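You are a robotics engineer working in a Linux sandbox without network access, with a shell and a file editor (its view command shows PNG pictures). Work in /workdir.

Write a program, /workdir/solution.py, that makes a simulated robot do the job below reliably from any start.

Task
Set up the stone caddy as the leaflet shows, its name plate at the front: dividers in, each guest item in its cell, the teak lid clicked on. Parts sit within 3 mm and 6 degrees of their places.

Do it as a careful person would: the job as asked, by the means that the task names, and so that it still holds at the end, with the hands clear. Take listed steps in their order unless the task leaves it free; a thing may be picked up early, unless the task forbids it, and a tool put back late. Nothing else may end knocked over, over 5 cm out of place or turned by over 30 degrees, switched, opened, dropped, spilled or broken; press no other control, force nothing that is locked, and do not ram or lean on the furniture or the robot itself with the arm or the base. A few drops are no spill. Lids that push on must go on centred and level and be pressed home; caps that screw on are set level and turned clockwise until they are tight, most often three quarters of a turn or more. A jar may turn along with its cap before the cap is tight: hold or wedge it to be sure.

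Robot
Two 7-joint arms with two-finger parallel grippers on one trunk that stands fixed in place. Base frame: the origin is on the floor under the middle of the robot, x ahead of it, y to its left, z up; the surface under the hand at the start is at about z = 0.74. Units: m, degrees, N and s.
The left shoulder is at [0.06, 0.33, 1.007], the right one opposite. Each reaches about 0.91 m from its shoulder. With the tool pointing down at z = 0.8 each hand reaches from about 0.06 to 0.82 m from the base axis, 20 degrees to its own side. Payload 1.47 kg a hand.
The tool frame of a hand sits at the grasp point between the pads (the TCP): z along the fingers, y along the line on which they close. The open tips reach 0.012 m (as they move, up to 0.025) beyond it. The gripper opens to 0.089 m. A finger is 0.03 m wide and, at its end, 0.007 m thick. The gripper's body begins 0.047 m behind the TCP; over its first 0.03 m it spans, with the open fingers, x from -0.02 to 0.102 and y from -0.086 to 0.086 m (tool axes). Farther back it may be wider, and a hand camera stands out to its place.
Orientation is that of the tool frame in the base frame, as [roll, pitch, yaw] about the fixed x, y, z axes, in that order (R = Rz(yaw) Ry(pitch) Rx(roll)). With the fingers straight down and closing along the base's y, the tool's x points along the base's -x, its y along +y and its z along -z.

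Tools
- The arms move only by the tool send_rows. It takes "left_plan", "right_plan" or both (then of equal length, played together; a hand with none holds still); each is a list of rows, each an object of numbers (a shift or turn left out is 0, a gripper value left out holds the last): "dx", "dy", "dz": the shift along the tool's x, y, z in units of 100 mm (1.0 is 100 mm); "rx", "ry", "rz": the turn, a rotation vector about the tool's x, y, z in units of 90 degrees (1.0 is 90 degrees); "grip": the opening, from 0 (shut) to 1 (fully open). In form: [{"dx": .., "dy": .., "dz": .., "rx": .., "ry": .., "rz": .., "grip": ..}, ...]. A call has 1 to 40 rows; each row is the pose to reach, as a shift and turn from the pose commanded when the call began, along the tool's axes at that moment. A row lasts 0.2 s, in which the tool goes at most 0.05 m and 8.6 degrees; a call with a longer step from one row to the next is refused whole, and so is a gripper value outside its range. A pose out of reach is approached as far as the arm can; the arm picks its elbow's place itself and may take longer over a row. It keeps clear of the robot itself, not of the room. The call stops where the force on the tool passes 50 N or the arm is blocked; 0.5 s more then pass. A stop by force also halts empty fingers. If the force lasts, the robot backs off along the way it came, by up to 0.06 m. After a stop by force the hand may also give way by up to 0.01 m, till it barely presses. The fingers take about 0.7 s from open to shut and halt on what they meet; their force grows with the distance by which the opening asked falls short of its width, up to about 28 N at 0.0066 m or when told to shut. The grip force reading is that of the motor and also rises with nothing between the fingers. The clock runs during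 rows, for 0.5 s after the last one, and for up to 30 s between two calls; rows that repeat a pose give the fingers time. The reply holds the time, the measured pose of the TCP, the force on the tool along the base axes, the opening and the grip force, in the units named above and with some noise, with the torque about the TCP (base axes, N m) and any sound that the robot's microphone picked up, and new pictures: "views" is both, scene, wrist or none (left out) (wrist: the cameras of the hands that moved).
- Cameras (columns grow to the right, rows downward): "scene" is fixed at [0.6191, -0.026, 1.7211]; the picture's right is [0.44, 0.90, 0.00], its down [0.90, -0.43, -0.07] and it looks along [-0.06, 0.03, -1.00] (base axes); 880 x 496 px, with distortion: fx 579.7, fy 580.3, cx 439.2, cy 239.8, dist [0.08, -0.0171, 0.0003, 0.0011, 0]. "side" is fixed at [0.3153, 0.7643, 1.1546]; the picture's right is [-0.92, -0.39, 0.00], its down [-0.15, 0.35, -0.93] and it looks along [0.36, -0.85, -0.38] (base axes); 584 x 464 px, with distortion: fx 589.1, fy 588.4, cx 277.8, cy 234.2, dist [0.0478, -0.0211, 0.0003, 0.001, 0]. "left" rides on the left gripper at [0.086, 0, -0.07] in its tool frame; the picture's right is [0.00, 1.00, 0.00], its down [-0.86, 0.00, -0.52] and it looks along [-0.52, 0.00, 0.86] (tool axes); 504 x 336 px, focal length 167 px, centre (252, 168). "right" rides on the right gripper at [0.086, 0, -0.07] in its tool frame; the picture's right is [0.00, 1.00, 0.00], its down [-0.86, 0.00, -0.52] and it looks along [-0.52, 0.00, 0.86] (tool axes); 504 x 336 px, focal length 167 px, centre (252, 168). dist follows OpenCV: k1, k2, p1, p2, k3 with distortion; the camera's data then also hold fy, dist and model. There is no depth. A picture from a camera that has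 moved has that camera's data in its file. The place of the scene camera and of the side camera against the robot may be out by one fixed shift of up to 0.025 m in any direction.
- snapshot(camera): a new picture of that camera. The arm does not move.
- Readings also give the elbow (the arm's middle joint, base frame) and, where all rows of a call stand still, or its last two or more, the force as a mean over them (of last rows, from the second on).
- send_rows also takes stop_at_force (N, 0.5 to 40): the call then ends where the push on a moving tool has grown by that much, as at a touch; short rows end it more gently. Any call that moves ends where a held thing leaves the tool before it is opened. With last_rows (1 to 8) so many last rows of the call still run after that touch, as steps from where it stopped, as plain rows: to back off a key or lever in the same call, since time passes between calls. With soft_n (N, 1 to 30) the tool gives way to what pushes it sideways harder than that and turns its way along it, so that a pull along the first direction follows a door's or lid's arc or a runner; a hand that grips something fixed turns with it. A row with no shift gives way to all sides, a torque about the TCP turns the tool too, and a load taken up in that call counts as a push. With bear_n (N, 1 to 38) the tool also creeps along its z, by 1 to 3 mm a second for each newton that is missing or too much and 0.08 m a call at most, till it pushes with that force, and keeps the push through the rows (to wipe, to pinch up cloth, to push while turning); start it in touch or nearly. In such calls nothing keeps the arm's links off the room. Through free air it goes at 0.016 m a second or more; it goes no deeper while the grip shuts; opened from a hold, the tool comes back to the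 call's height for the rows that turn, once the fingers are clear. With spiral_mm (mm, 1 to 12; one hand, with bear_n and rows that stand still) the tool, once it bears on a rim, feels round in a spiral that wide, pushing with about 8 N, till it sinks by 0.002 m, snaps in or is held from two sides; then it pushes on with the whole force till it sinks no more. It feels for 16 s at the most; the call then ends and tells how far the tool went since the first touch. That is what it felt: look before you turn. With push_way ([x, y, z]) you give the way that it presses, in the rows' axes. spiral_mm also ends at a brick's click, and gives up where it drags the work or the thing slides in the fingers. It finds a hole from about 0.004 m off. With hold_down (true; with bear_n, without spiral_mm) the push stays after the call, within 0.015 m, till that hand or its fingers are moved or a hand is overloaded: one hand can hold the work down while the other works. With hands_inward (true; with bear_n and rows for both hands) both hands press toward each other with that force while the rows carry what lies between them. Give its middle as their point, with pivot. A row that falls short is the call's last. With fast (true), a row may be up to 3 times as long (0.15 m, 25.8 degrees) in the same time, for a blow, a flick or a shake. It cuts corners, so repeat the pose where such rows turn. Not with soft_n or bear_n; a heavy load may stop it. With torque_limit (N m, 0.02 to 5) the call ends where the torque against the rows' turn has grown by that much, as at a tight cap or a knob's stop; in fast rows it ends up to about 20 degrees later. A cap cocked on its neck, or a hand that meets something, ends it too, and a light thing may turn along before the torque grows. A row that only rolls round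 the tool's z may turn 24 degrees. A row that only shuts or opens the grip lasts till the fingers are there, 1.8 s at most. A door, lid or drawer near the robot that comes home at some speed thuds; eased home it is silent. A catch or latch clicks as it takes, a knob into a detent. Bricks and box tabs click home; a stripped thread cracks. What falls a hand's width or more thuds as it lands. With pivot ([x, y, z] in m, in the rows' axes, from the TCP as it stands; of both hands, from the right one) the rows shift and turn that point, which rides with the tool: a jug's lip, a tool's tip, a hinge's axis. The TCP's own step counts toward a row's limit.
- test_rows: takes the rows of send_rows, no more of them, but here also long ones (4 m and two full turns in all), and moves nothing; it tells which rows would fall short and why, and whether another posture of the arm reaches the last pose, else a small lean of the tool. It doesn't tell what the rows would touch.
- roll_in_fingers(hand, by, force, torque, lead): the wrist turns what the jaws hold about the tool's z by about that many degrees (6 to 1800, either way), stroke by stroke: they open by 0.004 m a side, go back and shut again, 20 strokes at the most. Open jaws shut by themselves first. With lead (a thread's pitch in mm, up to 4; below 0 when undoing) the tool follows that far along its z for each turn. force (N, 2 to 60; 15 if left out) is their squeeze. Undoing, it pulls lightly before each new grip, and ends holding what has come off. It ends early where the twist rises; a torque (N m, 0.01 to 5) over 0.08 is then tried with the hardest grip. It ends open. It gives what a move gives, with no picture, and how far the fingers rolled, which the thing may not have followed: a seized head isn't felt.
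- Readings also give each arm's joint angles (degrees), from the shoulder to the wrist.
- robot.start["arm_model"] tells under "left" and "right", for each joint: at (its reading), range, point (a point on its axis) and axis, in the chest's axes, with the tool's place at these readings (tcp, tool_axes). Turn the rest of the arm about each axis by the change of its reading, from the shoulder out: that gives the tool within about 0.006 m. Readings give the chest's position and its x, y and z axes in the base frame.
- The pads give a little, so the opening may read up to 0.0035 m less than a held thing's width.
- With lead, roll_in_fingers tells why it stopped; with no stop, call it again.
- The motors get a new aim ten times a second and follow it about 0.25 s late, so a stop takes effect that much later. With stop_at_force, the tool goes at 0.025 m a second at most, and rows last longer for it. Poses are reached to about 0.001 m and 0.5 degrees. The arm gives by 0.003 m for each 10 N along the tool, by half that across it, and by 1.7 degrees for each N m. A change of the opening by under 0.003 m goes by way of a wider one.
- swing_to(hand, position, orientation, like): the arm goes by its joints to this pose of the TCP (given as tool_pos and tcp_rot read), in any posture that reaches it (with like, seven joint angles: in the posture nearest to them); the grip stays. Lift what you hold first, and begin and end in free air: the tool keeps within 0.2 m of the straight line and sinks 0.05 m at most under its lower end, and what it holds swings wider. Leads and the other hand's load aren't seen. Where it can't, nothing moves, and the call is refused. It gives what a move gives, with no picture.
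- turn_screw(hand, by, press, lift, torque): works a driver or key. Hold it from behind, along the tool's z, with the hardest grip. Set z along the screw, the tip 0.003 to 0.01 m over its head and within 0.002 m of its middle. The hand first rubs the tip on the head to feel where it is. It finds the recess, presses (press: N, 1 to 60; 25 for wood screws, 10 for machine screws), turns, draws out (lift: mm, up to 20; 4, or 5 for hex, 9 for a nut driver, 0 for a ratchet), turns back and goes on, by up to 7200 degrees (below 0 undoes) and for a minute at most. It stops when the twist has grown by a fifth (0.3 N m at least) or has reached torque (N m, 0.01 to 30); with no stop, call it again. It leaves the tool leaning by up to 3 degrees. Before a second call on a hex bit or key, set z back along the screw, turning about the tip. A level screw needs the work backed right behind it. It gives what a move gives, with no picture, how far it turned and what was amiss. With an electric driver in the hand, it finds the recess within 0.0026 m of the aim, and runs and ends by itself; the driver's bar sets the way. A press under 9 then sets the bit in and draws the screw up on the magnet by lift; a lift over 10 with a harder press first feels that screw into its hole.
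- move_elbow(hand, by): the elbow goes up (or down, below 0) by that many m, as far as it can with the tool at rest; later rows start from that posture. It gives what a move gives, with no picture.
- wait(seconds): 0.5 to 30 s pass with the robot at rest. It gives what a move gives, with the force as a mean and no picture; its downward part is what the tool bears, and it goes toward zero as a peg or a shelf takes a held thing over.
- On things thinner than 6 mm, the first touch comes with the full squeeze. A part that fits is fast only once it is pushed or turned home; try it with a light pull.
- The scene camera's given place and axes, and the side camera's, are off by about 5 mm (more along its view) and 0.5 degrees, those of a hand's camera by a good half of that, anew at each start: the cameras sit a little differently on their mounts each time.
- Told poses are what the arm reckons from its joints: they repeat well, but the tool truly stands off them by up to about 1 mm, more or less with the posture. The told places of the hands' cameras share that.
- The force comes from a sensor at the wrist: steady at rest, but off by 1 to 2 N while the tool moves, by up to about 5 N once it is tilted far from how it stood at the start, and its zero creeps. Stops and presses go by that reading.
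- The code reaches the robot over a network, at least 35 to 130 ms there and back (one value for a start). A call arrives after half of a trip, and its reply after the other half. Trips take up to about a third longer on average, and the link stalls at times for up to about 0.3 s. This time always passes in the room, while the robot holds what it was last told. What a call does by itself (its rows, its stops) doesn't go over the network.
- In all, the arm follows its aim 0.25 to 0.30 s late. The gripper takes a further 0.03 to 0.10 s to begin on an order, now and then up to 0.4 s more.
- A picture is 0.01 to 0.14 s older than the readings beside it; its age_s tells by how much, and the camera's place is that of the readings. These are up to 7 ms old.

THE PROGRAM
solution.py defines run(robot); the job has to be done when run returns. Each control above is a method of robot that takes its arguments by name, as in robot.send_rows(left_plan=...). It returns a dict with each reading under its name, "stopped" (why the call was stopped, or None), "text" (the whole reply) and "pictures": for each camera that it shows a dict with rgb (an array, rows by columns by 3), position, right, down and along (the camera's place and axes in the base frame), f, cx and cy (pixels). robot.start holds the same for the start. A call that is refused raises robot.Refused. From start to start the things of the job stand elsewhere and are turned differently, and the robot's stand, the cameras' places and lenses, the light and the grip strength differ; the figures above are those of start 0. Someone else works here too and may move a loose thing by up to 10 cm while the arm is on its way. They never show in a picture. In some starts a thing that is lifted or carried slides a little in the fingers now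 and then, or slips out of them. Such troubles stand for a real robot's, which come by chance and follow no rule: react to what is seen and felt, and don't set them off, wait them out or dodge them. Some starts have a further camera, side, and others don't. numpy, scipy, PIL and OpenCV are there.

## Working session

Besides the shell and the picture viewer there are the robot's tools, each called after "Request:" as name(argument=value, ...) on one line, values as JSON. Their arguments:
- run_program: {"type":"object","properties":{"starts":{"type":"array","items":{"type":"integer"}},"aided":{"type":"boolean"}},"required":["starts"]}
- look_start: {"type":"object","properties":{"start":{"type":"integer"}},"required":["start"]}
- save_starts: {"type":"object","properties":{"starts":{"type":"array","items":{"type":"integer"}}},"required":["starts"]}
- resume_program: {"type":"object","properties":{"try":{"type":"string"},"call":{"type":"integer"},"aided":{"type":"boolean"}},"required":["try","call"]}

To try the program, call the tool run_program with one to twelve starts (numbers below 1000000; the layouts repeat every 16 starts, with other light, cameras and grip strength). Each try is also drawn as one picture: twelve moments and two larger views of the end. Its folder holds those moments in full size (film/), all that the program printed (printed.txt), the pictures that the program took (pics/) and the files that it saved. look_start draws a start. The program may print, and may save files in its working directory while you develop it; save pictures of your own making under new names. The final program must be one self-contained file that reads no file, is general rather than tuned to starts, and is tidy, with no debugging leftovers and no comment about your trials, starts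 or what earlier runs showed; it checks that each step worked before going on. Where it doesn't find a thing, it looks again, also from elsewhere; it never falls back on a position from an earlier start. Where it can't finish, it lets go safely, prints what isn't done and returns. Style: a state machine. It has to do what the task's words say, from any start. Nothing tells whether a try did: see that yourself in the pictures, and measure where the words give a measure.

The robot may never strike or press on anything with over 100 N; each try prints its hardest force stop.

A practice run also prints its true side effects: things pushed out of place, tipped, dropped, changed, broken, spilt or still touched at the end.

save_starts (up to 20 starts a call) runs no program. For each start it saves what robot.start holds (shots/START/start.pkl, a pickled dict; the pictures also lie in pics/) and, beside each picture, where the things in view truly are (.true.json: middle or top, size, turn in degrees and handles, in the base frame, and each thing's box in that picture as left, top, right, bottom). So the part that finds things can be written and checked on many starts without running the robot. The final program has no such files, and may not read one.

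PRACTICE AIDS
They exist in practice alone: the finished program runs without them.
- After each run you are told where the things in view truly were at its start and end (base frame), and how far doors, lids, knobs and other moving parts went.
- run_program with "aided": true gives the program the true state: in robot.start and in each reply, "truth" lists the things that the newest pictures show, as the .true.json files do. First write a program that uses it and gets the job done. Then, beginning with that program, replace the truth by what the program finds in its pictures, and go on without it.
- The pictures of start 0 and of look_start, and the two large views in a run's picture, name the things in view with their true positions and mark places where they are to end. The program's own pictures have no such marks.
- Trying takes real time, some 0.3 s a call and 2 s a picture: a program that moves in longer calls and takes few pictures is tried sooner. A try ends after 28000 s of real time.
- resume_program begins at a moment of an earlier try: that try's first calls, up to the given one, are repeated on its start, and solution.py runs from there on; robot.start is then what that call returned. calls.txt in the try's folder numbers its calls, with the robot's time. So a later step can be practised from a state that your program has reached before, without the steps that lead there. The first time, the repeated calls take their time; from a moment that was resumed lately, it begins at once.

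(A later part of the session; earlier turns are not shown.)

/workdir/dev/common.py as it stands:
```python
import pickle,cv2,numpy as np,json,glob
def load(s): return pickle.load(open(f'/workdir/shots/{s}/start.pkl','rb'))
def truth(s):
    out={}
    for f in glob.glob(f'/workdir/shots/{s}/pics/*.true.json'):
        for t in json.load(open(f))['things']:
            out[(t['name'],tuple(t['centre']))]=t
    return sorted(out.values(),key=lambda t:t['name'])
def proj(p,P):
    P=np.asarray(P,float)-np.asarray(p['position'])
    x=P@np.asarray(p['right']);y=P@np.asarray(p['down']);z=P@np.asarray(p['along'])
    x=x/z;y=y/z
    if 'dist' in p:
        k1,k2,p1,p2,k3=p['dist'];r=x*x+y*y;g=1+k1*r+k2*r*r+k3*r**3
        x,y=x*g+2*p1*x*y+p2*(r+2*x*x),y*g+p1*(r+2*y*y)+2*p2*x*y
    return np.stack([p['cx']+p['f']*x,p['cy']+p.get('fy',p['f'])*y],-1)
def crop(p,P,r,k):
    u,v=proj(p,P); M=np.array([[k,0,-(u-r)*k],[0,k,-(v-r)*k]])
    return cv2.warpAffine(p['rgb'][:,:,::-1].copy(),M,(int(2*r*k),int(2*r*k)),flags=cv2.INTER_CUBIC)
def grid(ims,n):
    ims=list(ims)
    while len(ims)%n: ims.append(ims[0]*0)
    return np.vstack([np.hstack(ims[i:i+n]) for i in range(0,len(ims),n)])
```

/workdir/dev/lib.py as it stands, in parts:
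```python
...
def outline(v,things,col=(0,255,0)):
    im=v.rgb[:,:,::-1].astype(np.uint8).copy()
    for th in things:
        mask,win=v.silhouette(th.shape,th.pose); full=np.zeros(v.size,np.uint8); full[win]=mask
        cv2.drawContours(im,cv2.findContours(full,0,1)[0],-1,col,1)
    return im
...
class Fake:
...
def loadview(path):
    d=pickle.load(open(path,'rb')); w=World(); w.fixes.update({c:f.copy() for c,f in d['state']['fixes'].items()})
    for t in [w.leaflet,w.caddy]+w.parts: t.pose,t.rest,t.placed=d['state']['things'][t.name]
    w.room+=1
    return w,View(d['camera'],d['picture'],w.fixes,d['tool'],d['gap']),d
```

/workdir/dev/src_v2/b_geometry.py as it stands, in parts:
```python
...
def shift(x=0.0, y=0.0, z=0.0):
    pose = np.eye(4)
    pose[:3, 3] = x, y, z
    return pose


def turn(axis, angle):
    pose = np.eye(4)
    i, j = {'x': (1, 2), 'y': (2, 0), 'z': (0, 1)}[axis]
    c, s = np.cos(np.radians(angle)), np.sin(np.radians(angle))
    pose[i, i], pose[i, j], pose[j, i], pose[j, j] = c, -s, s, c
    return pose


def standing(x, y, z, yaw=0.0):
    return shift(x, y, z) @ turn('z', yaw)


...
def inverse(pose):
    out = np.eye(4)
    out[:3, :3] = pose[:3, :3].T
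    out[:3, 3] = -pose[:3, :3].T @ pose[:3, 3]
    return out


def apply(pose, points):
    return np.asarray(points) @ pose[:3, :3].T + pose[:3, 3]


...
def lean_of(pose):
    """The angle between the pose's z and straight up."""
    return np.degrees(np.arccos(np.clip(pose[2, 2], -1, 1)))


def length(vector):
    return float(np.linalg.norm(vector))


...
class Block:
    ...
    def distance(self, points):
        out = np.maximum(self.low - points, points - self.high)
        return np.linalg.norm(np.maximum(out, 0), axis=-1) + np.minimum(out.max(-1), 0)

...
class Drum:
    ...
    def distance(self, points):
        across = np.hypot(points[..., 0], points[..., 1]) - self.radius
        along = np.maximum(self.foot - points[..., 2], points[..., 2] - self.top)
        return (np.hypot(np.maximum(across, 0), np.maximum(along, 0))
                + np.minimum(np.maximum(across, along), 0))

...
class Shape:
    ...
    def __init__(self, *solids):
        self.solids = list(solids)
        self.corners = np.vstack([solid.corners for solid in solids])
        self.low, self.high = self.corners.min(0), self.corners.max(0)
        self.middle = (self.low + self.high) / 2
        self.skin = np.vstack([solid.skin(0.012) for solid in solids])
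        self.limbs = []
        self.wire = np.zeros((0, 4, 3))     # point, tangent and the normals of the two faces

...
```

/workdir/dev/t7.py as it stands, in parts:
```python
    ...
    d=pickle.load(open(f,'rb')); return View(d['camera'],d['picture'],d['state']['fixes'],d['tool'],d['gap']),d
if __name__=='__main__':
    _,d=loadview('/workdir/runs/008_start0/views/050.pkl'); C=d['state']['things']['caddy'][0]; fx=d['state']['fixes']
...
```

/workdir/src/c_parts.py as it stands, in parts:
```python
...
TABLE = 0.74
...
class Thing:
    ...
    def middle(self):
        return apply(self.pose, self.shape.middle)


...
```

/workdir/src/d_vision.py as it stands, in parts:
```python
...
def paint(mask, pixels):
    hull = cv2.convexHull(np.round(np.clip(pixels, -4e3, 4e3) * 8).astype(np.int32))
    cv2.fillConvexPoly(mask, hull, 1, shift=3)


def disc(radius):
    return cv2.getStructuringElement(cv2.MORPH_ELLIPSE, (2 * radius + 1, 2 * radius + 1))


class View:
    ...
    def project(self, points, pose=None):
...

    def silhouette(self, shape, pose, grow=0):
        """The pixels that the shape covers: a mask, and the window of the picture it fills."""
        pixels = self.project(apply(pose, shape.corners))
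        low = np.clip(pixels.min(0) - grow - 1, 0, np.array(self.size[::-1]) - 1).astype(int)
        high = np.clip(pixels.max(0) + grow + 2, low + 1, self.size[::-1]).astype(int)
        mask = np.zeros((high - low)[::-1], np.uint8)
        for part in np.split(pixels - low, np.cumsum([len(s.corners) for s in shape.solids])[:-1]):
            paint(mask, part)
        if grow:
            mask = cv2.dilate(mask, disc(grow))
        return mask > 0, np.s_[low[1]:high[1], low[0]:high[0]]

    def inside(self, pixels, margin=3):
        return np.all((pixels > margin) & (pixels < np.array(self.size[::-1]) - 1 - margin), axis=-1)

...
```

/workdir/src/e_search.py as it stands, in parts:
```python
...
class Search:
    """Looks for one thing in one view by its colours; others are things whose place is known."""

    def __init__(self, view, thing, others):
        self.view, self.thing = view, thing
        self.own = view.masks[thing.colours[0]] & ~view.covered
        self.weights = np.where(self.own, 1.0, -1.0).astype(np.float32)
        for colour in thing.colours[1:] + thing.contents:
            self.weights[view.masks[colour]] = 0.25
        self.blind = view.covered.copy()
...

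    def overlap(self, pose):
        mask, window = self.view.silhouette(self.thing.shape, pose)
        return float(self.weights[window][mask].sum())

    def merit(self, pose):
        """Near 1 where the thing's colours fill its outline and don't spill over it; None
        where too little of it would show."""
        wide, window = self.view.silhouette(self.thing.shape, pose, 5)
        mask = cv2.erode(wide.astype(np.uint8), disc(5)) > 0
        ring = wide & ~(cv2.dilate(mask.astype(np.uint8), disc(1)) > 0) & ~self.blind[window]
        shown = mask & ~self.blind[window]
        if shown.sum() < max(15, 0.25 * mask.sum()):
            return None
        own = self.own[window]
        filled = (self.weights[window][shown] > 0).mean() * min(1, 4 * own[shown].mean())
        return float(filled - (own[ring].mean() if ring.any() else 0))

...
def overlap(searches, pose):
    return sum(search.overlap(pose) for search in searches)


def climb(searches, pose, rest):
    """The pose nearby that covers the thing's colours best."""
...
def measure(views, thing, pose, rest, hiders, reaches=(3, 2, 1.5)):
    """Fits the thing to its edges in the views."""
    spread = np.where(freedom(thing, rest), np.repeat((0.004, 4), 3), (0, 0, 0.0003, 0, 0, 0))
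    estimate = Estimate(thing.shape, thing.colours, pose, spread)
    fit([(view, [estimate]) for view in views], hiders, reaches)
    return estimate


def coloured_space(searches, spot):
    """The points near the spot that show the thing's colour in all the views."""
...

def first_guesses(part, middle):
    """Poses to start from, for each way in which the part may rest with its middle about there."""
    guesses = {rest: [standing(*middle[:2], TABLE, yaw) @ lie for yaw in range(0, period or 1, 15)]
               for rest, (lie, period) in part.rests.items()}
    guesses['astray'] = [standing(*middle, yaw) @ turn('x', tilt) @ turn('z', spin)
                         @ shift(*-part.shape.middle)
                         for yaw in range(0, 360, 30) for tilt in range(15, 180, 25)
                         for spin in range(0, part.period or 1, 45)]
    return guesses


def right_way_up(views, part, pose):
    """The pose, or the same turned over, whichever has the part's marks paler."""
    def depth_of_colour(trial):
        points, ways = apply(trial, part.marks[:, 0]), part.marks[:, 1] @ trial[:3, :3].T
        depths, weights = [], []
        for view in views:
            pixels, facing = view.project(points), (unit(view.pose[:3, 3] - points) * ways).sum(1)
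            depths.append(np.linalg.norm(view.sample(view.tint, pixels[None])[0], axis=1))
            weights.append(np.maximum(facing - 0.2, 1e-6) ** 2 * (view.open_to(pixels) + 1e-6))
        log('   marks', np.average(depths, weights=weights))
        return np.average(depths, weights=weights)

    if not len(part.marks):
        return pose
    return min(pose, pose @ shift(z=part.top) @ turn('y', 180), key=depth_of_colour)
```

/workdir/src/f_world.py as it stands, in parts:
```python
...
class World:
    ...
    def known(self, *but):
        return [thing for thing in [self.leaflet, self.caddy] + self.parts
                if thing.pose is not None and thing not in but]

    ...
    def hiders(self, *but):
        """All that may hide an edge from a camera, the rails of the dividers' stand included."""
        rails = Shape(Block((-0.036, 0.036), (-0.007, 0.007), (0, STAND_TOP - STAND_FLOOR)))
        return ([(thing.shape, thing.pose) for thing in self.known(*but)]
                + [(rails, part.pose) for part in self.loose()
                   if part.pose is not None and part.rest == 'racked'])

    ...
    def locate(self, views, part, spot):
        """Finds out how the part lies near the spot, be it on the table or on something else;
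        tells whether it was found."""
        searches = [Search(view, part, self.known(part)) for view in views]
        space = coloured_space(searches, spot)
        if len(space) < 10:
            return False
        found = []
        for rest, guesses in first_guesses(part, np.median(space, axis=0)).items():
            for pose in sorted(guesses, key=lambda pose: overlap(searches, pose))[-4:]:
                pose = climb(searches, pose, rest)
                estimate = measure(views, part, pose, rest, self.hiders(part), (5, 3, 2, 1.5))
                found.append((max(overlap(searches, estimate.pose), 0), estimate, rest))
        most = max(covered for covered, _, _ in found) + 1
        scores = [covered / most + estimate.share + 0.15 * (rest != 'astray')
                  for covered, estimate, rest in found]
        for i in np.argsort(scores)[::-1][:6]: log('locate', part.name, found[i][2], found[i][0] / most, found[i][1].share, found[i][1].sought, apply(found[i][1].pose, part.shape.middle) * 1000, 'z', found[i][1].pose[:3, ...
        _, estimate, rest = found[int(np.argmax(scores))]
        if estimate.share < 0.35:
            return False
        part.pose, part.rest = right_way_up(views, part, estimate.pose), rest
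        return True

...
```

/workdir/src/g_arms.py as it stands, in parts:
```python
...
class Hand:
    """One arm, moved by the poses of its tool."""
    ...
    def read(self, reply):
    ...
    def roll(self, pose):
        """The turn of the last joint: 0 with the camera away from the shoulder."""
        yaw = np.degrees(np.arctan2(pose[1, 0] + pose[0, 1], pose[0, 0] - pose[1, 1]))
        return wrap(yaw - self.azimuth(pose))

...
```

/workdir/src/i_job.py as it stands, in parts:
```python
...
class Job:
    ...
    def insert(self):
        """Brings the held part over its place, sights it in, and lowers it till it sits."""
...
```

View /workdir/dev/out/a.png

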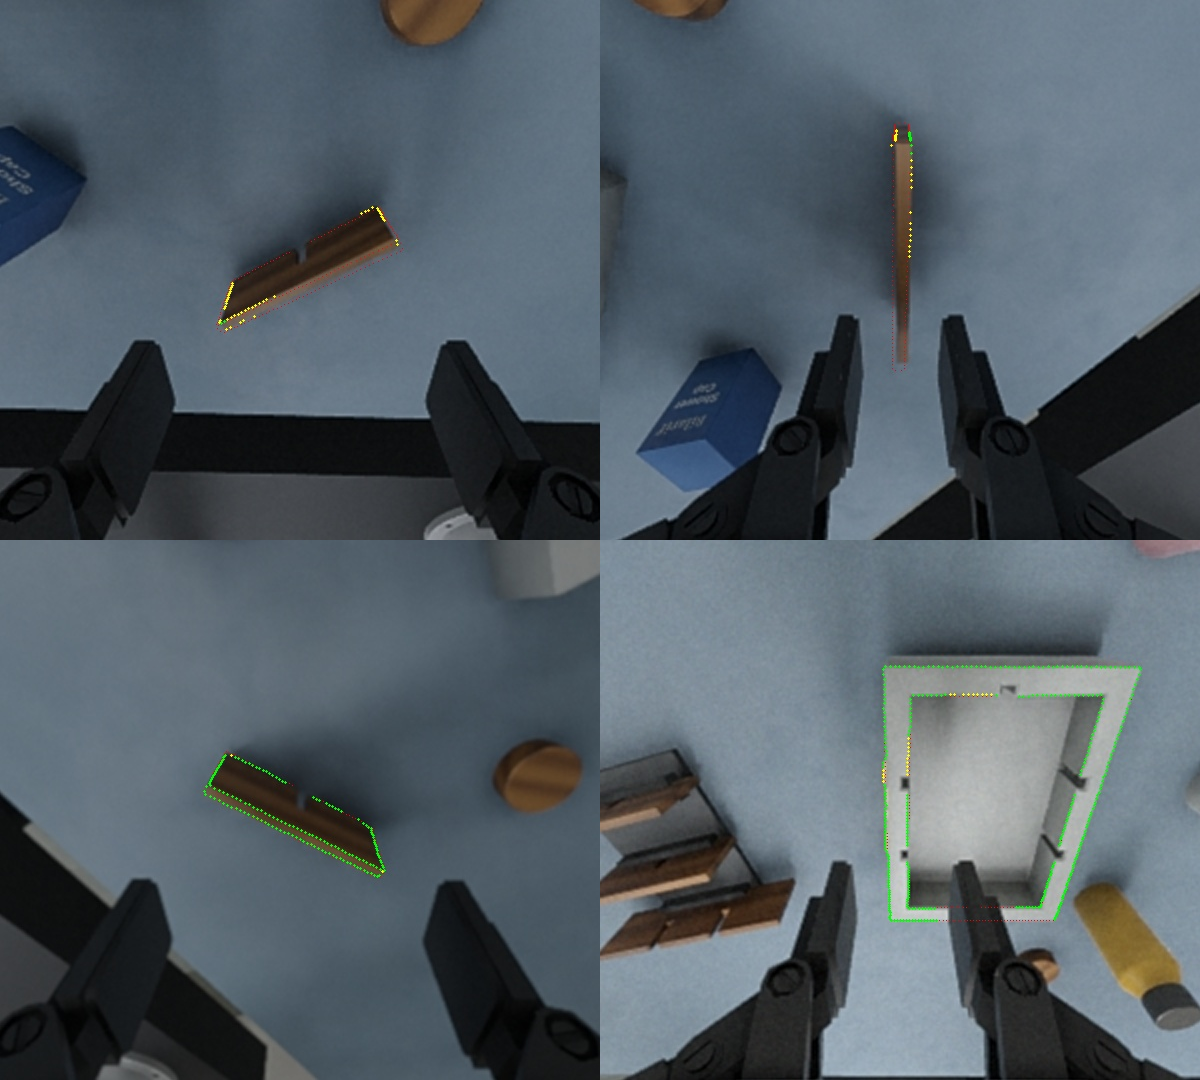

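```bash
cd /workdir; python - <<'EOF'
import sys; sys.path.insert(0,'dev')
from lib import *
ims=[]
for f in ('runs/024_start11/views/013.pkl','runs/024_start11/views/031.pkl','runs/024_start10/views/167.pkl','runs/024_start9/views/480.pkl'):
    w,v,d=loadview(f)
    im=outline(v,[t for t in w.known(w.leaflet)])
    m=v.rgb[:,:,::-1].astype(np.uint8).copy(); m[v.masks['yellow']]=(0,0,255)
    if 'start10' in f: m[v.masks['grey']]=(255,0,255)
    ims.append(np.hstack([im,m]))
cv2.imwrite('dev/out/a.png',np.vstack(ims))
EOF
```

```text
(no output)
```

View /workdir/dev/out/a.png

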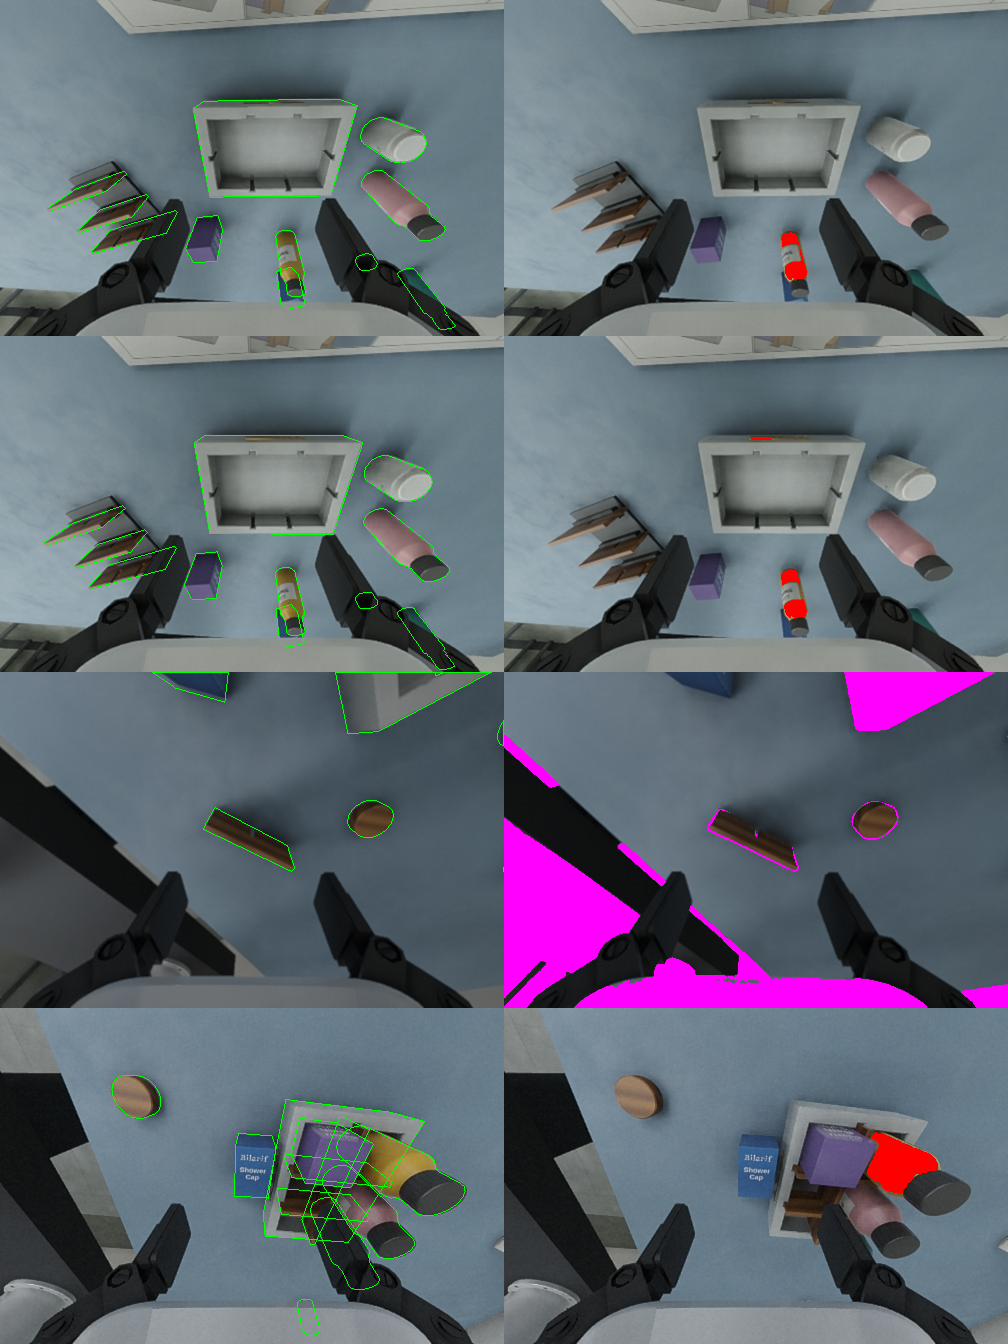

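```bash
cd /workdir; cat > dev/t13.py <<'EOF'
import sys; sys.path.insert(0,'/workdir/dev')
from lib import *
import lib,time,re,os
from multiprocessing import Pool
lib.log=lambda *a:None
def cases(pattern):
    for lg in sorted(glob.glob(pattern)):
        d=os.path.dirname(lg); cur=None
        for line in open(lg):
            m=re.match(r'\d+ #(\d+) > examine (.*) (left|right)$',line)
            if m: cur=(int(m[1]),m[2]); continue
            m=re.match(r'\d+ #(\d+) (track|locate) ',line)
            if m and cur:
                fs=[f for f in sorted(glob.glob(d+'/views/[0-9]*.pkl')) if cur[0]<int(f[-7:-4])<=int(m[1])]
                yield fs[-3:],cur[1]; cur=None
def one(c):
    fs,name=c
    L=[loadview(f) for f in fs]; w=L[-1][0]; views=[v for _,v,_ in L]
    for v in views: v.fixes=w.fixes
    part=[p for p in w.parts if p.name==name][0]; part.pose=None
    spot=np.mean([v.tool[:3,3] for v in views],0)
    T=[t for _,_,d in L for t in (d['truth'] or []) if name.replace('first ','').replace('second ','') in t['name']]
    if not T: return '%s %s no truth'%(fs[-1][5:],name)
    t=min(T,key=lambda t:length(spot[:2]-t['centre'][:2])); t0=time.time()
    ok=w.locate(views,part,spot)
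    s='%s %s true %s tilt %d: '%(fs[-1][14:].replace('/views',''),name,t['centre'],t['tilt'])
    if ok: s+='%s err %.1f lean %.0f'%(part.rest,length(part.middle-t['centre'])*1000,lean_of(part.pose))
    else: s+='NOT FOUND'
    return s+' %.1fs'%(time.time()-t0)
if __name__=='__main__':
    with Pool(4) as p:
        for s in p.imap(one,list(cases(sys.argv[1]))): print(s)
EOF
nproc; OMP_NUM_THREADS=1 python dev/t13.py '/workdir/runs/024_*/log.txt'
```

```text
2
024_start10/098.pkl first short divider true [0.719, 0.13, 0.742] tilt 90: fallen err 1.5 lean 90 3.7s
024_start10/155.pkl first short divider true [0.394, -0.119, 0.76] tilt 0: upright err 1.4 lean 0 4.0s
024_start10/292.pkl body lotion true [0.71, -0.223, 0.786] tilt 0: upright err 0.6 lean 0 3.6s
024_start10/342.pkl shower gel true [0.591, -0.067, 0.826] tilt 0: astray err 1.3 lean 0 3.4s
024_start10/388.pkl shower gel true [0.586, -0.19, 0.786] tilt 0: upright err 1.1 lean 0 2.8s
024_start10/535.pkl teak lid true [0.505, -0.167, 0.747] tilt 0: upright err 0.5 lean 0 1.0s
024_start10/557.pkl teak lid true [0.505, -0.167, 0.747] tilt 0: upright err 0.3 lean 0 1.2s
024_start12/135.pkl second short divider true [0.549, 0.286, 0.766] tilt 0: NOT FOUND 4.3s
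024_start12/145.pkl second short divider true [0.549, 0.286, 0.766] tilt 0: racked err 47.3 lean 0 3.9s
024_start12/331.pkl shampoo true [0.564, -0.018, 0.758] tilt 90: fallen err 0.8 lean 90 3.1s
024_start12/506.pkl bath salts true [0.588, -0.138, 0.769] tilt 0: upright err 1.0 lean 0 3.1s
024_start12/584.pkl cotton jar true [0.459, 0.124, 0.78] tilt 0: NOT FOUND 2.6s
024_start9/090.pkl long divider true [0.609, 0.29, 0.746] tilt 99: astray err 1.9 lean 99 4.6s
024_start9/110.pkl long divider true [0.609, 0.29, 0.746] tilt 99: astray err 1.5 lean 100 4.7s
024_start9/247.pkl shampoo true [0.617, -0.089, 0.758] tilt 90: fallen err 0.7 lean 90 3.3s
024_start9/408.pkl shower cap true [0.541, 0.023, 0.823] tilt 0: NOT FOUND 2.9s
024_start9/432.pkl shower cap true [0.541, 0.023, 0.823] tilt 0: astray err 1.0 lean 0 2.5s
024_start9/455.pkl shower cap true [0.457, 0.05, 0.766] tilt 90: astray err 1.0 lean 90 3.3s
024_start9/480.pkl shower cap true [0.481, 0.05, 0.758] tilt 90: fallen err 1.4 lean 90 3.0s
024_start9/513.pkl cotton jar true [0.618, -0.211, 0.758] tilt 90: fallen err 0.5 lean 90 2.2s
024_start9/582.pkl teak lid true [0.451, 0.085, 0.747] tilt 0: upright err 0.9 lean 0 0.9s
```

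```bash
cd /workdir; python - <<'EOF'
import re
p='src/e_search.py'; s=open(p).read()
old=s[s.index('def first_guesses'):s.index('def right_way_up')]
new='''def first_guesses(searches, middle):
    """Poses to start from, with the thing's middle about there, each with its rest: for each way
    in which it may rest, the few that suit its colours best and are unlike each other."""
    thing, shape = searches[0].thing, searches[0].thing.shape
    guesses = {rest: [standing(*middle[:2], TABLE, yaw) @ lie for yaw in range(0, period or 1, 15)]
               for rest, (lie, period) in thing.rests.items()}
    guesses['astray'] = [standing(*middle, yaw) @ turn('x', tilt) @ turn('z', spin)
                         @ shift(*-shape.middle)
                         for yaw in range(0, 360, 20) for tilt in np.arange(0, 181, 22.5)
                         for spin in range(0, thing.period or 1, 30)]
    for rest, poses in guesses.items():
        kept = []
        for pose in sorted(poses, key=lambda pose: -overlap(searches, pose)):
            if len(kept) < (10 if rest == 'astray' else 4) and all(
                    shape.distance(apply(inverse(other) @ pose, shape.corners)).max() > 0.007
                    for other in kept):
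                kept.append(pose)
                yield pose, rest


'''
s=s.replace(old,new)
old=s[s.index('        wide, window = self.view.silhouette(self.thing.shape, pose, 5)'):s.index('        own = self.own[window]\n')]
new='''        wide, window = self.view.silhouette(self.thing.shape, pose, 5)
        mask = cv2.erode(wide.astype(np.uint8), disc(5)) > 0
        ring = wide & ~(cv2.dilate(mask.astype(np.uint8), disc(1)) > 0) & ~self.blind[window]
        shown = mask & ~self.blind[window]
        framed = self.view.inside(self.view.project(apply(pose, self.thing.shape.corners)))
        if shown.sum() < max(15, 0.25 * mask.sum()) or framed.mean() < 0.4:
            return None
'''
s=s.replace(old,new)
open(p,'w').write(s)
p='src/f_world.py'; s=open(p).read()
old=s[s.index('        for rest, guesses in first_guesses('):s.index("        for i in np.argsort(scores)")]
new='''        for pose, rest in first_guesses(searches, np.median(space, axis=0)):
            pose = climb(searches, pose, rest)
            estimate = measure(views, part, pose, rest, self.hiders(part), (6, 4, 3, 2, 1.5))
            found.append((max(overlap(searches, estimate.pose), 0), estimate, rest))
        most = max(covered for covered, _, _ in found) + 1
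        scores = [covered / most + estimate.share + 0.15 * (rest != 'astray')
                  for covered, estimate, rest in found]
'''
s=s.replace(old,new)
open(p,'w').write(s)
EOF
sed -i 's/    ok=w.locate(views,part,spot)/    ok=w.locate(views,part,spot+np.random.default_rng(int(os.environ.get("SEED",0))).uniform(-.01,.01,3))/; s/Pool(4)/Pool(2)/' dev/t13.py; OMP_NUM_THREADS=1 python dev/t13.py '/workdir/runs/024_*/log.txt'
```

```text
024_start10/098.pkl first short divider true [0.719, 0.13, 0.742] tilt 90: fallen err 1.5 lean 90 4.2s
024_start10/155.pkl first short divider true [0.394, -0.119, 0.76] tilt 0: upright err 1.4 lean 0 4.6s
024_start10/292.pkl body lotion true [0.71, -0.223, 0.786] tilt 0: upright err 0.6 lean 0 4.0s
024_start10/342.pkl shower gel true [0.591, -0.067, 0.826] tilt 0: astray err 1.3 lean 0 3.4s
024_start10/388.pkl shower gel true [0.586, -0.19, 0.786] tilt 0: upright err 1.2 lean 0 4.0s
024_start10/535.pkl teak lid true [0.505, -0.167, 0.747] tilt 0: upright err 0.5 lean 0 1.8s
024_start10/557.pkl teak lid true [0.505, -0.167, 0.747] tilt 0: upright err 0.3 lean 0 1.7s
024_start12/135.pkl second short divider true [0.549, 0.286, 0.766] tilt 0: NOT FOUND 3.9s
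024_start12/145.pkl second short divider true [0.549, 0.286, 0.766] tilt 0: racked err 46.9 lean 0 4.9s
024_start12/331.pkl shampoo true [0.564, -0.018, 0.758] tilt 90: fallen err 3.8 lean 90 3.6s
024_start12/506.pkl bath salts true [0.588, -0.138, 0.769] tilt 0: upright err 1.0 lean 0 3.2s
024_start12/584.pkl cotton jar true [0.459, 0.124, 0.78] tilt 0: NOT FOUND 2.7s
024_start9/090.pkl long divider true [0.609, 0.29, 0.746] tilt 99: astray err 1.9 lean 99 5.1s
024_start9/110.pkl long divider true [0.609, 0.29, 0.746] tilt 99: astray err 1.5 lean 100 4.6s
024_start9/247.pkl shampoo true [0.617, -0.089, 0.758] tilt 90: fallen err 0.7 lean 90 4.0s
024_start9/408.pkl shower cap true [0.541, 0.023, 0.823] tilt 0: NOT FOUND 2.9s
024_start9/432.pkl shower cap true [0.541, 0.023, 0.823] tilt 0: astray err 1.0 lean 0 2.6s
024_start9/455.pkl shower cap true [0.457, 0.05, 0.766] tilt 90: astray err 0.9 lean 90 3.8s
024_start9/480.pkl shower cap true [0.481, 0.05, 0.758] tilt 90: fallen err 1.4 lean 90 2.9s
024_start9/513.pkl cotton jar true [0.618, -0.211, 0.758] tilt 90: fallen err 0.5 lean 90 3.7s
024_start9/582.pkl teak lid true [0.451, 0.085, 0.747] tilt 0: upright err 0.9 lean 0 2.1s
```

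```bash
cd /workdir; cat > dev/t14.py <<'EOF'
import sys; sys.path.insert(0,'/workdir/dev')
from lib import *
d,n,name=sys.argv[1],int(sys.argv[2]),sys.argv[3]
fs=[f for f in sorted(glob.glob(f'/workdir/runs/{d}/views/[0-9]*.pkl')) if int(f[-7:-4])<=n][-3:]
L=[loadview(f) for f in fs]; w=L[-1][0]; views=[v for _,v,_ in L]
for v in views: v.fixes=w.fixes
part=[p for p in w.parts if p.name==name][0]; part.pose=None
spot=np.mean([v.tool[:3,3] for v in views],0)
ss=[Search(v,part,w.known(part)) for v in views]
sp=coloured_space(ss,spot); print(len(sp),np.median(sp,0),sp.min(0),sp.max(0))
w.locate(views,part,spot)
rows=[]
for s in ss:
    im=outline(s.view,[part] if part.pose is not None else [])
    m=s.view.rgb[:,:,::-1].astype(np.uint8).copy(); m[s.blind]//=2; m[s.own]=(255,0,255)
    rows.append(np.vstack([im,m])[:,52:452])
cv2.imwrite('/workdir/dev/out/a.png',np.hstack(rows))
EOF
python dev/t14.py 024_start9 408 'shower cap'; python dev/t14.py 024_start12 331 shampoo | cut -c1-150;  python dev/t14.py 024_start9 408 'shower cap' >/dev/null
```

```text
1002 [0.53903333 0.0197     0.838     ] [0.51903333 0.0037     0.774     ] [0.56303333 0.0477     0.874     ]
locate shower cap astray 0.98 0.28 494 [541.58  19.16 831.3 ] z [-0.17  0.57  0.8 ]
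locate shower cap astray 1.0 0.24 383 [545.71  22.67 828.56] z [ 0.3  -0.85 -0.43]
locate shower cap astray 0.98 0.23 414 [541.56  20.11 830.19] z [ 0.24 -0.85 -0.46]
locate shower cap astray 0.99 0.22 430 [540.53  23.19 828.81] z [ 0.17 -0.74 -0.65]
locate shower cap astray 0.99 0.2 446 [542.02  19.24 831.11] z [-0.15  0.58  0.8 ]
locate shower cap astray 0.99 0.18 436 [541.16  21.4  828.5 ] z [-0.26  0.84  0.47]
495 [ 0.5324     -0.01763333  0.766     ] [ 0.5164     -0.03363333  0.742     ] [ 0.5924     -0.00163333  0.79      ]
locate shampoo fallen 0.97 0.47 432 [560.28 -18.42 758.64] z [-1.   -0.02  0.  ]
locate shampoo fallen 0.97 0.47 432 [560.26 -18.41 758.66] z [-1.   -0.02  0.  ]
locate shampoo fallen 0.97 0.47 432 [560.26 -18.42 758.64] z [-1.   -0.02  0.  ]
locate shampoo fallen 0.97 0.46 432 [560.25 -18.42 758.65] z [-1.   -0.02  0.  ]
locate shampoo astray 1.0 0.51 426 [562.1  -18.58 758.24] z [-0.99  0.    0.12]
locate shampoo astray 1.0 0.51 433 [562.08 -18.45 758.26] z [-0.99 -0.01  0.12]
```

View /workdir/dev/out/a.png

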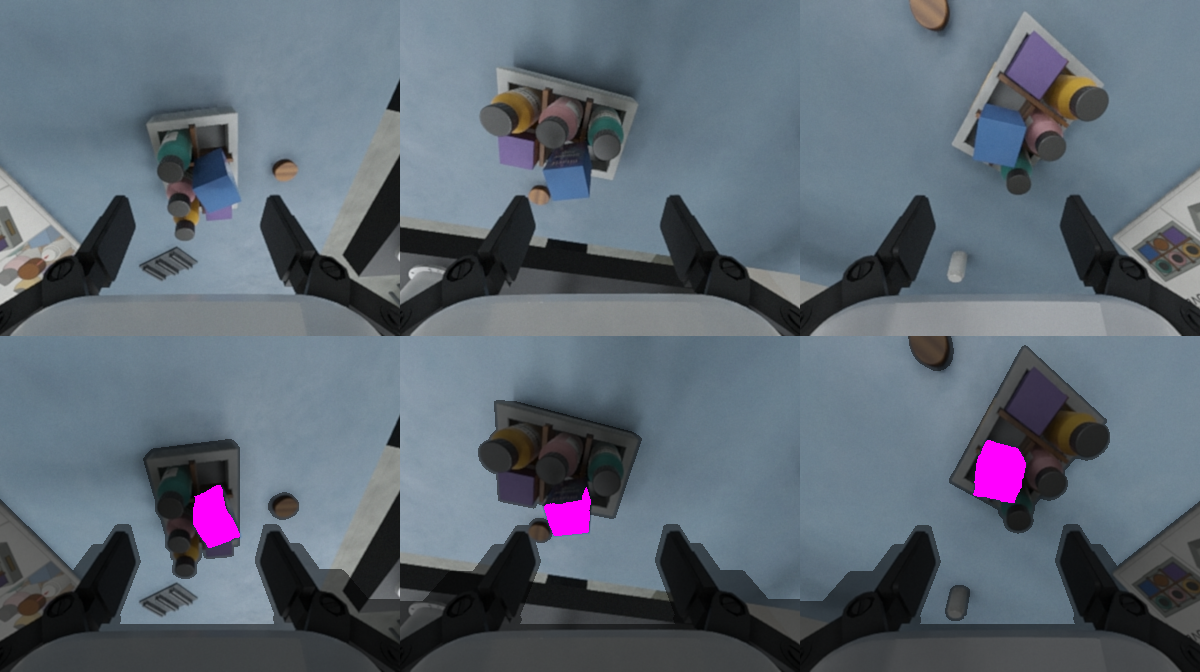

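```bash
cd /workdir; python - <<'EOF'
p='src/d_vision.py'; s=open(p).read()
old=s[s.index('    def silhouette('):s.index('        if grow:\n')]
new='''    def silhouette(self, shape, pose, grow=0, above=0.0):
        """The pixels that the shape covers, or as much of it as lies above a height: a mask, and
        the window of the picture that it fills."""
        corners = apply(pose, shape.corners)
        pixels = self.project(np.maximum(corners, (-np.inf, -np.inf, above)))
        low = np.clip(pixels.min(0) - grow - 1, 0, np.array(self.size[::-1]) - 1).astype(int)
        high = np.clip(pixels.max(0) + grow + 2, low + 1, self.size[::-1]).astype(int)
        mask = np.zeros((high - low)[::-1], np.uint8)
        for solid in shape.spans:
            if corners[solid, 2].max() > above:
                paint(mask, pixels[solid] - low)
'''
s=s.replace(old,new); open(p,'w').write(s)
p='src/b_geometry.py'; s=open(p).read()
s=s.replace('''        self.low, self.high = self.corners.min(0), self.corners.max(0)
        self.middle''','''        ends = np.cumsum([0] + [len(solid.corners) for solid in solids])
        self.spans = [slice(a, b) for a, b in zip(ends, ends[1:])]      # each solid's corners
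        self.low, self.high = self.corners.min(0), self.corners.max(0)
        self.middle''')
open(p,'w').write(s)
p='src/e_search.py'; s=open(p).read()
old=s[s.index('    """Looks for one thing in one view'):s.index('    def overlap(self')]
new='''    """Looks for one thing in one view by its colours. Others are things whose place is known;
    they may hide it with what they have above the level of its foot."""

    def __init__(self, view, thing, others, level=TABLE):
        self.view, self.thing = view, thing
        self.own = view.masks[thing.colours[0]] & ~view.covered
        self.weights = np.where(self.own, 1.0, -1.0).astype(np.float32)
        for colour in thing.colours[1:] + thing.contents:
            self.weights[view.masks[colour]] = 0.25
        self.blind = view.covered.copy()
        for other in others:
            mask, window = view.silhouette(other.shape, other.pose, 2)
            theirs = np.any([view.masks[colour][window] for colour in other.colours], axis=0)
            self.blind[window] |= mask & (theirs == (self.weights[window] > 0))
            mask, window = view.silhouette(other.shape, other.pose, 2, level)
            self.blind[window] |= mask & (self.weights[window] < 0)
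        self.own &= ~self.blind
        self.weights[self.blind] = 0

'''
s=s.replace(old,new); open(p,'w').write(s)
p='src/f_world.py'; s=open(p).read()
old=s[s.index('        searches = [Search(view, part, self.known(part)) for view in views]'):s.index('            pose = climb(searches, pose, rest)')]
new='''        space = coloured_space([Search(view, part, self.known(part)) for view in views], spot)
        if len(space) < 10:
            return False
        middle, found = np.median(space, axis=0), []
        searches = [Search(view, part, self.known(part), middle[2] - 0.03) for view in views]
        for pose, rest in first_guesses(searches, middle):
'''
s=s.replace(old,new); open(p,'w').write(s)
EOF
OMP_NUM_THREADS=1 python dev/t13.py '/workdir/runs/024_*/log.txt' | cut -c10-; python dev/t14.py 024_start12 331 shampoo >/dev/null
```

```text
10/098.pkl first short divider true [0.719, 0.13, 0.742] tilt 90: fallen err 1.5 lean 90 3.1s
10/155.pkl first short divider true [0.394, -0.119, 0.76] tilt 0: upright err 1.4 lean 0 3.3s
10/292.pkl body lotion true [0.71, -0.223, 0.786] tilt 0: upright err 0.6 lean 0 2.9s
10/342.pkl shower gel true [0.591, -0.067, 0.826] tilt 0: astray err 1.3 lean 0 3.4s
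10/388.pkl shower gel true [0.586, -0.19, 0.786] tilt 0: upright err 1.2 lean 0 2.8s
10/535.pkl teak lid true [0.505, -0.167, 0.747] tilt 0: upright err 0.5 lean 0 1.3s
10/557.pkl teak lid true [0.505, -0.167, 0.747] tilt 0: upright err 0.3 lean 0 1.3s
12/135.pkl second short divider true [0.549, 0.286, 0.766] tilt 0: NOT FOUND 3.0s
12/145.pkl second short divider true [0.549, 0.286, 0.766] tilt 0: racked err 46.9 lean 0 2.9s
12/331.pkl shampoo true [0.564, -0.018, 0.758] tilt 90: fallen err 3.8 lean 90 2.8s
12/506.pkl bath salts true [0.588, -0.138, 0.769] tilt 0: upright err 1.0 lean 0 2.6s
12/584.pkl cotton jar true [0.459, 0.124, 0.78] tilt 0: NOT FOUND 2.1s
9/090.pkl long divider true [0.609, 0.29, 0.746] tilt 99: astray err 1.9 lean 99 3.6s
9/110.pkl long divider true [0.609, 0.29, 0.746] tilt 99: astray err 1.5 lean 100 3.5s
9/247.pkl shampoo true [0.617, -0.089, 0.758] tilt 90: fallen err 0.7 lean 90 2.7s
9/408.pkl shower cap true [0.541, 0.023, 0.823] tilt 0: astray err 1.2 lean 180 2.1s
9/432.pkl shower cap true [0.541, 0.023, 0.823] tilt 0: astray err 1.0 lean 0 2.3s
9/455.pkl shower cap true [0.457, 0.05, 0.766] tilt 90: astray err 0.9 lean 90 2.3s
9/480.pkl shower cap true [0.481, 0.05, 0.758] tilt 90: fallen err 1.4 lean 90 1.8s
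9/513.pkl cotton jar true [0.618, -0.211, 0.758] tilt 90: fallen err 0.5 lean 90 2.4s
9/582.pkl teak lid true [0.451, 0.085, 0.747] tilt 0: upright err 0.9 lean 0 1.3s
```

View /workdir/dev/out/a.png

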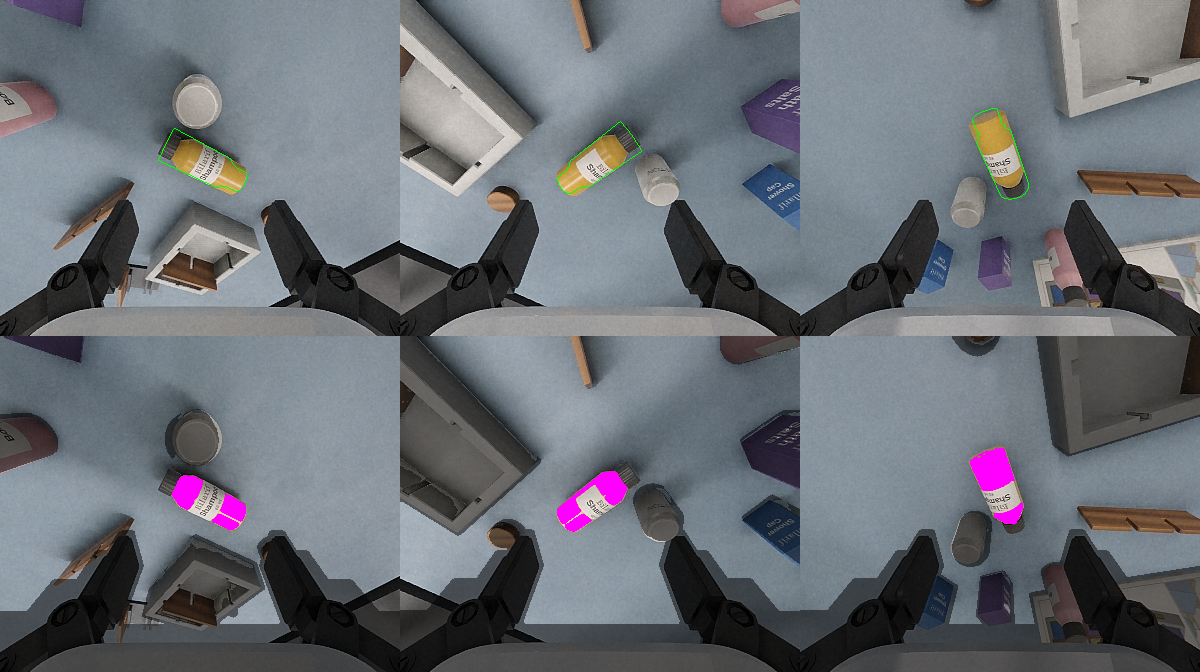

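```bash
cd /workdir; python - <<'EOF'
import sys,os; sys.path.insert(0,'dev')
from lib import *
print(sorted(map(int,os.listdir('shots'))))
for s in sorted(map(int,os.listdir('shots')))[:20]:
    f=Fake(); f.start=load(s); out=str(s)
    for n,sd in (('left',1),('right',-1)):
        h=Hand(f,n,sd); out+='  %s z%.2f roll %.0f j7 %.0f'%(n[0],h.pose[2,3],h.roll(h.pose),sd*f.start[n+'_joint angles'][6])
    print(out)
print(f.start['arm_model']['left'][6] if isinstance(f.start['arm_model']['left'],list) else f.start['arm_model']['left'])
EOF
```

```text
[0, 1, 2, 3, 4, 5, 6, 7, 8, 9, 10, 11, 12, 13, 14, 15]
0  l z1.06 roll -157 j7 -153  r z0.99 roll 168 j7 141
1  l z1.08 roll -144 j7 -141  r z1.07 roll 162 j7 139
2  l z1.00 roll -153 j7 -151  r z1.02 roll 161 j7 138
3  l z1.01 roll -150 j7 -150  r z1.02 roll -178 j7 -153
4  l z1.04 roll -171 j7 -152  r z0.99 roll 164 j7 138
5  l z1.02 roll -158 j7 -154  r z1.09 roll 163 j7 139
6  l z1.09 roll -165 j7 -133  r z1.09 roll 148 j7 139
7  l z1.06 roll -156 j7 -153  r z1.04 roll 163 j7 138
8  l z1.04 roll -151 j7 -149  r z1.09 roll -171 j7 -151
9  l z1.00 roll 131 j7 136  r z1.07 roll 143 j7 141
10  l z1.05 roll -152 j7 -150  r z1.09 roll 148 j7 139
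11  l z1.01 roll 179 j7 -157  r z1.02 roll 152 j7 150
12  l z1.01 roll -153 j7 -151  r z0.99 roll 164 j7 163
13  l z1.01 roll -157 j7 -153  r z1.08 roll 158 j7 140
14  l z1.07 roll -146 j7 -138  r z1.03 roll 161 j7 138
15  l z1.07 roll 145 j7 144  r z1.06 roll 161 j7 139
{'at': [-38.84, -15.27, 3.45, 115.75, 0.89, 79.54, 144.33], 'range': [[-175.0, 175.0], [-116.0, 118.0], [-175.0, 175.0], [-3.0, 181.0], [-175.0, 175.0], [-95.0, 178.0], [-175.0, 175.0]], 'point': [[0.06, 0.33, 0.0], [0.06, 0.33, 0.0], [-0.0001, 0.2816, 0.2827], [0.0412, 0.3108, 0.2965], [0.327, 0.5144, 0.3102], [0.327, 0.5144, 0.3102], [0.3887, 0.5588, 0.2131]], 'axis': [[0.0, 0.0, -1.0], [-0.6271, 0.7789, 0.0], [0.2052, 0.1652, -0.9647], [-0.5807, 0.814, 0.0159], [-0.7987, -0.5734, 0.1824], [-0.5831, 0.8124, 0.0006], [0.001, 0.0, 1.0]], 'slides': [False, False, False, False, False, False, False], 'tcp': [0.3885, 0.5588, 0.0633], 'tool_axes': [[-1.0, 0.0001, 0.001], [0.0001, 1.0, 0.0], [-0.001, 0.0, -1.0]]}
```

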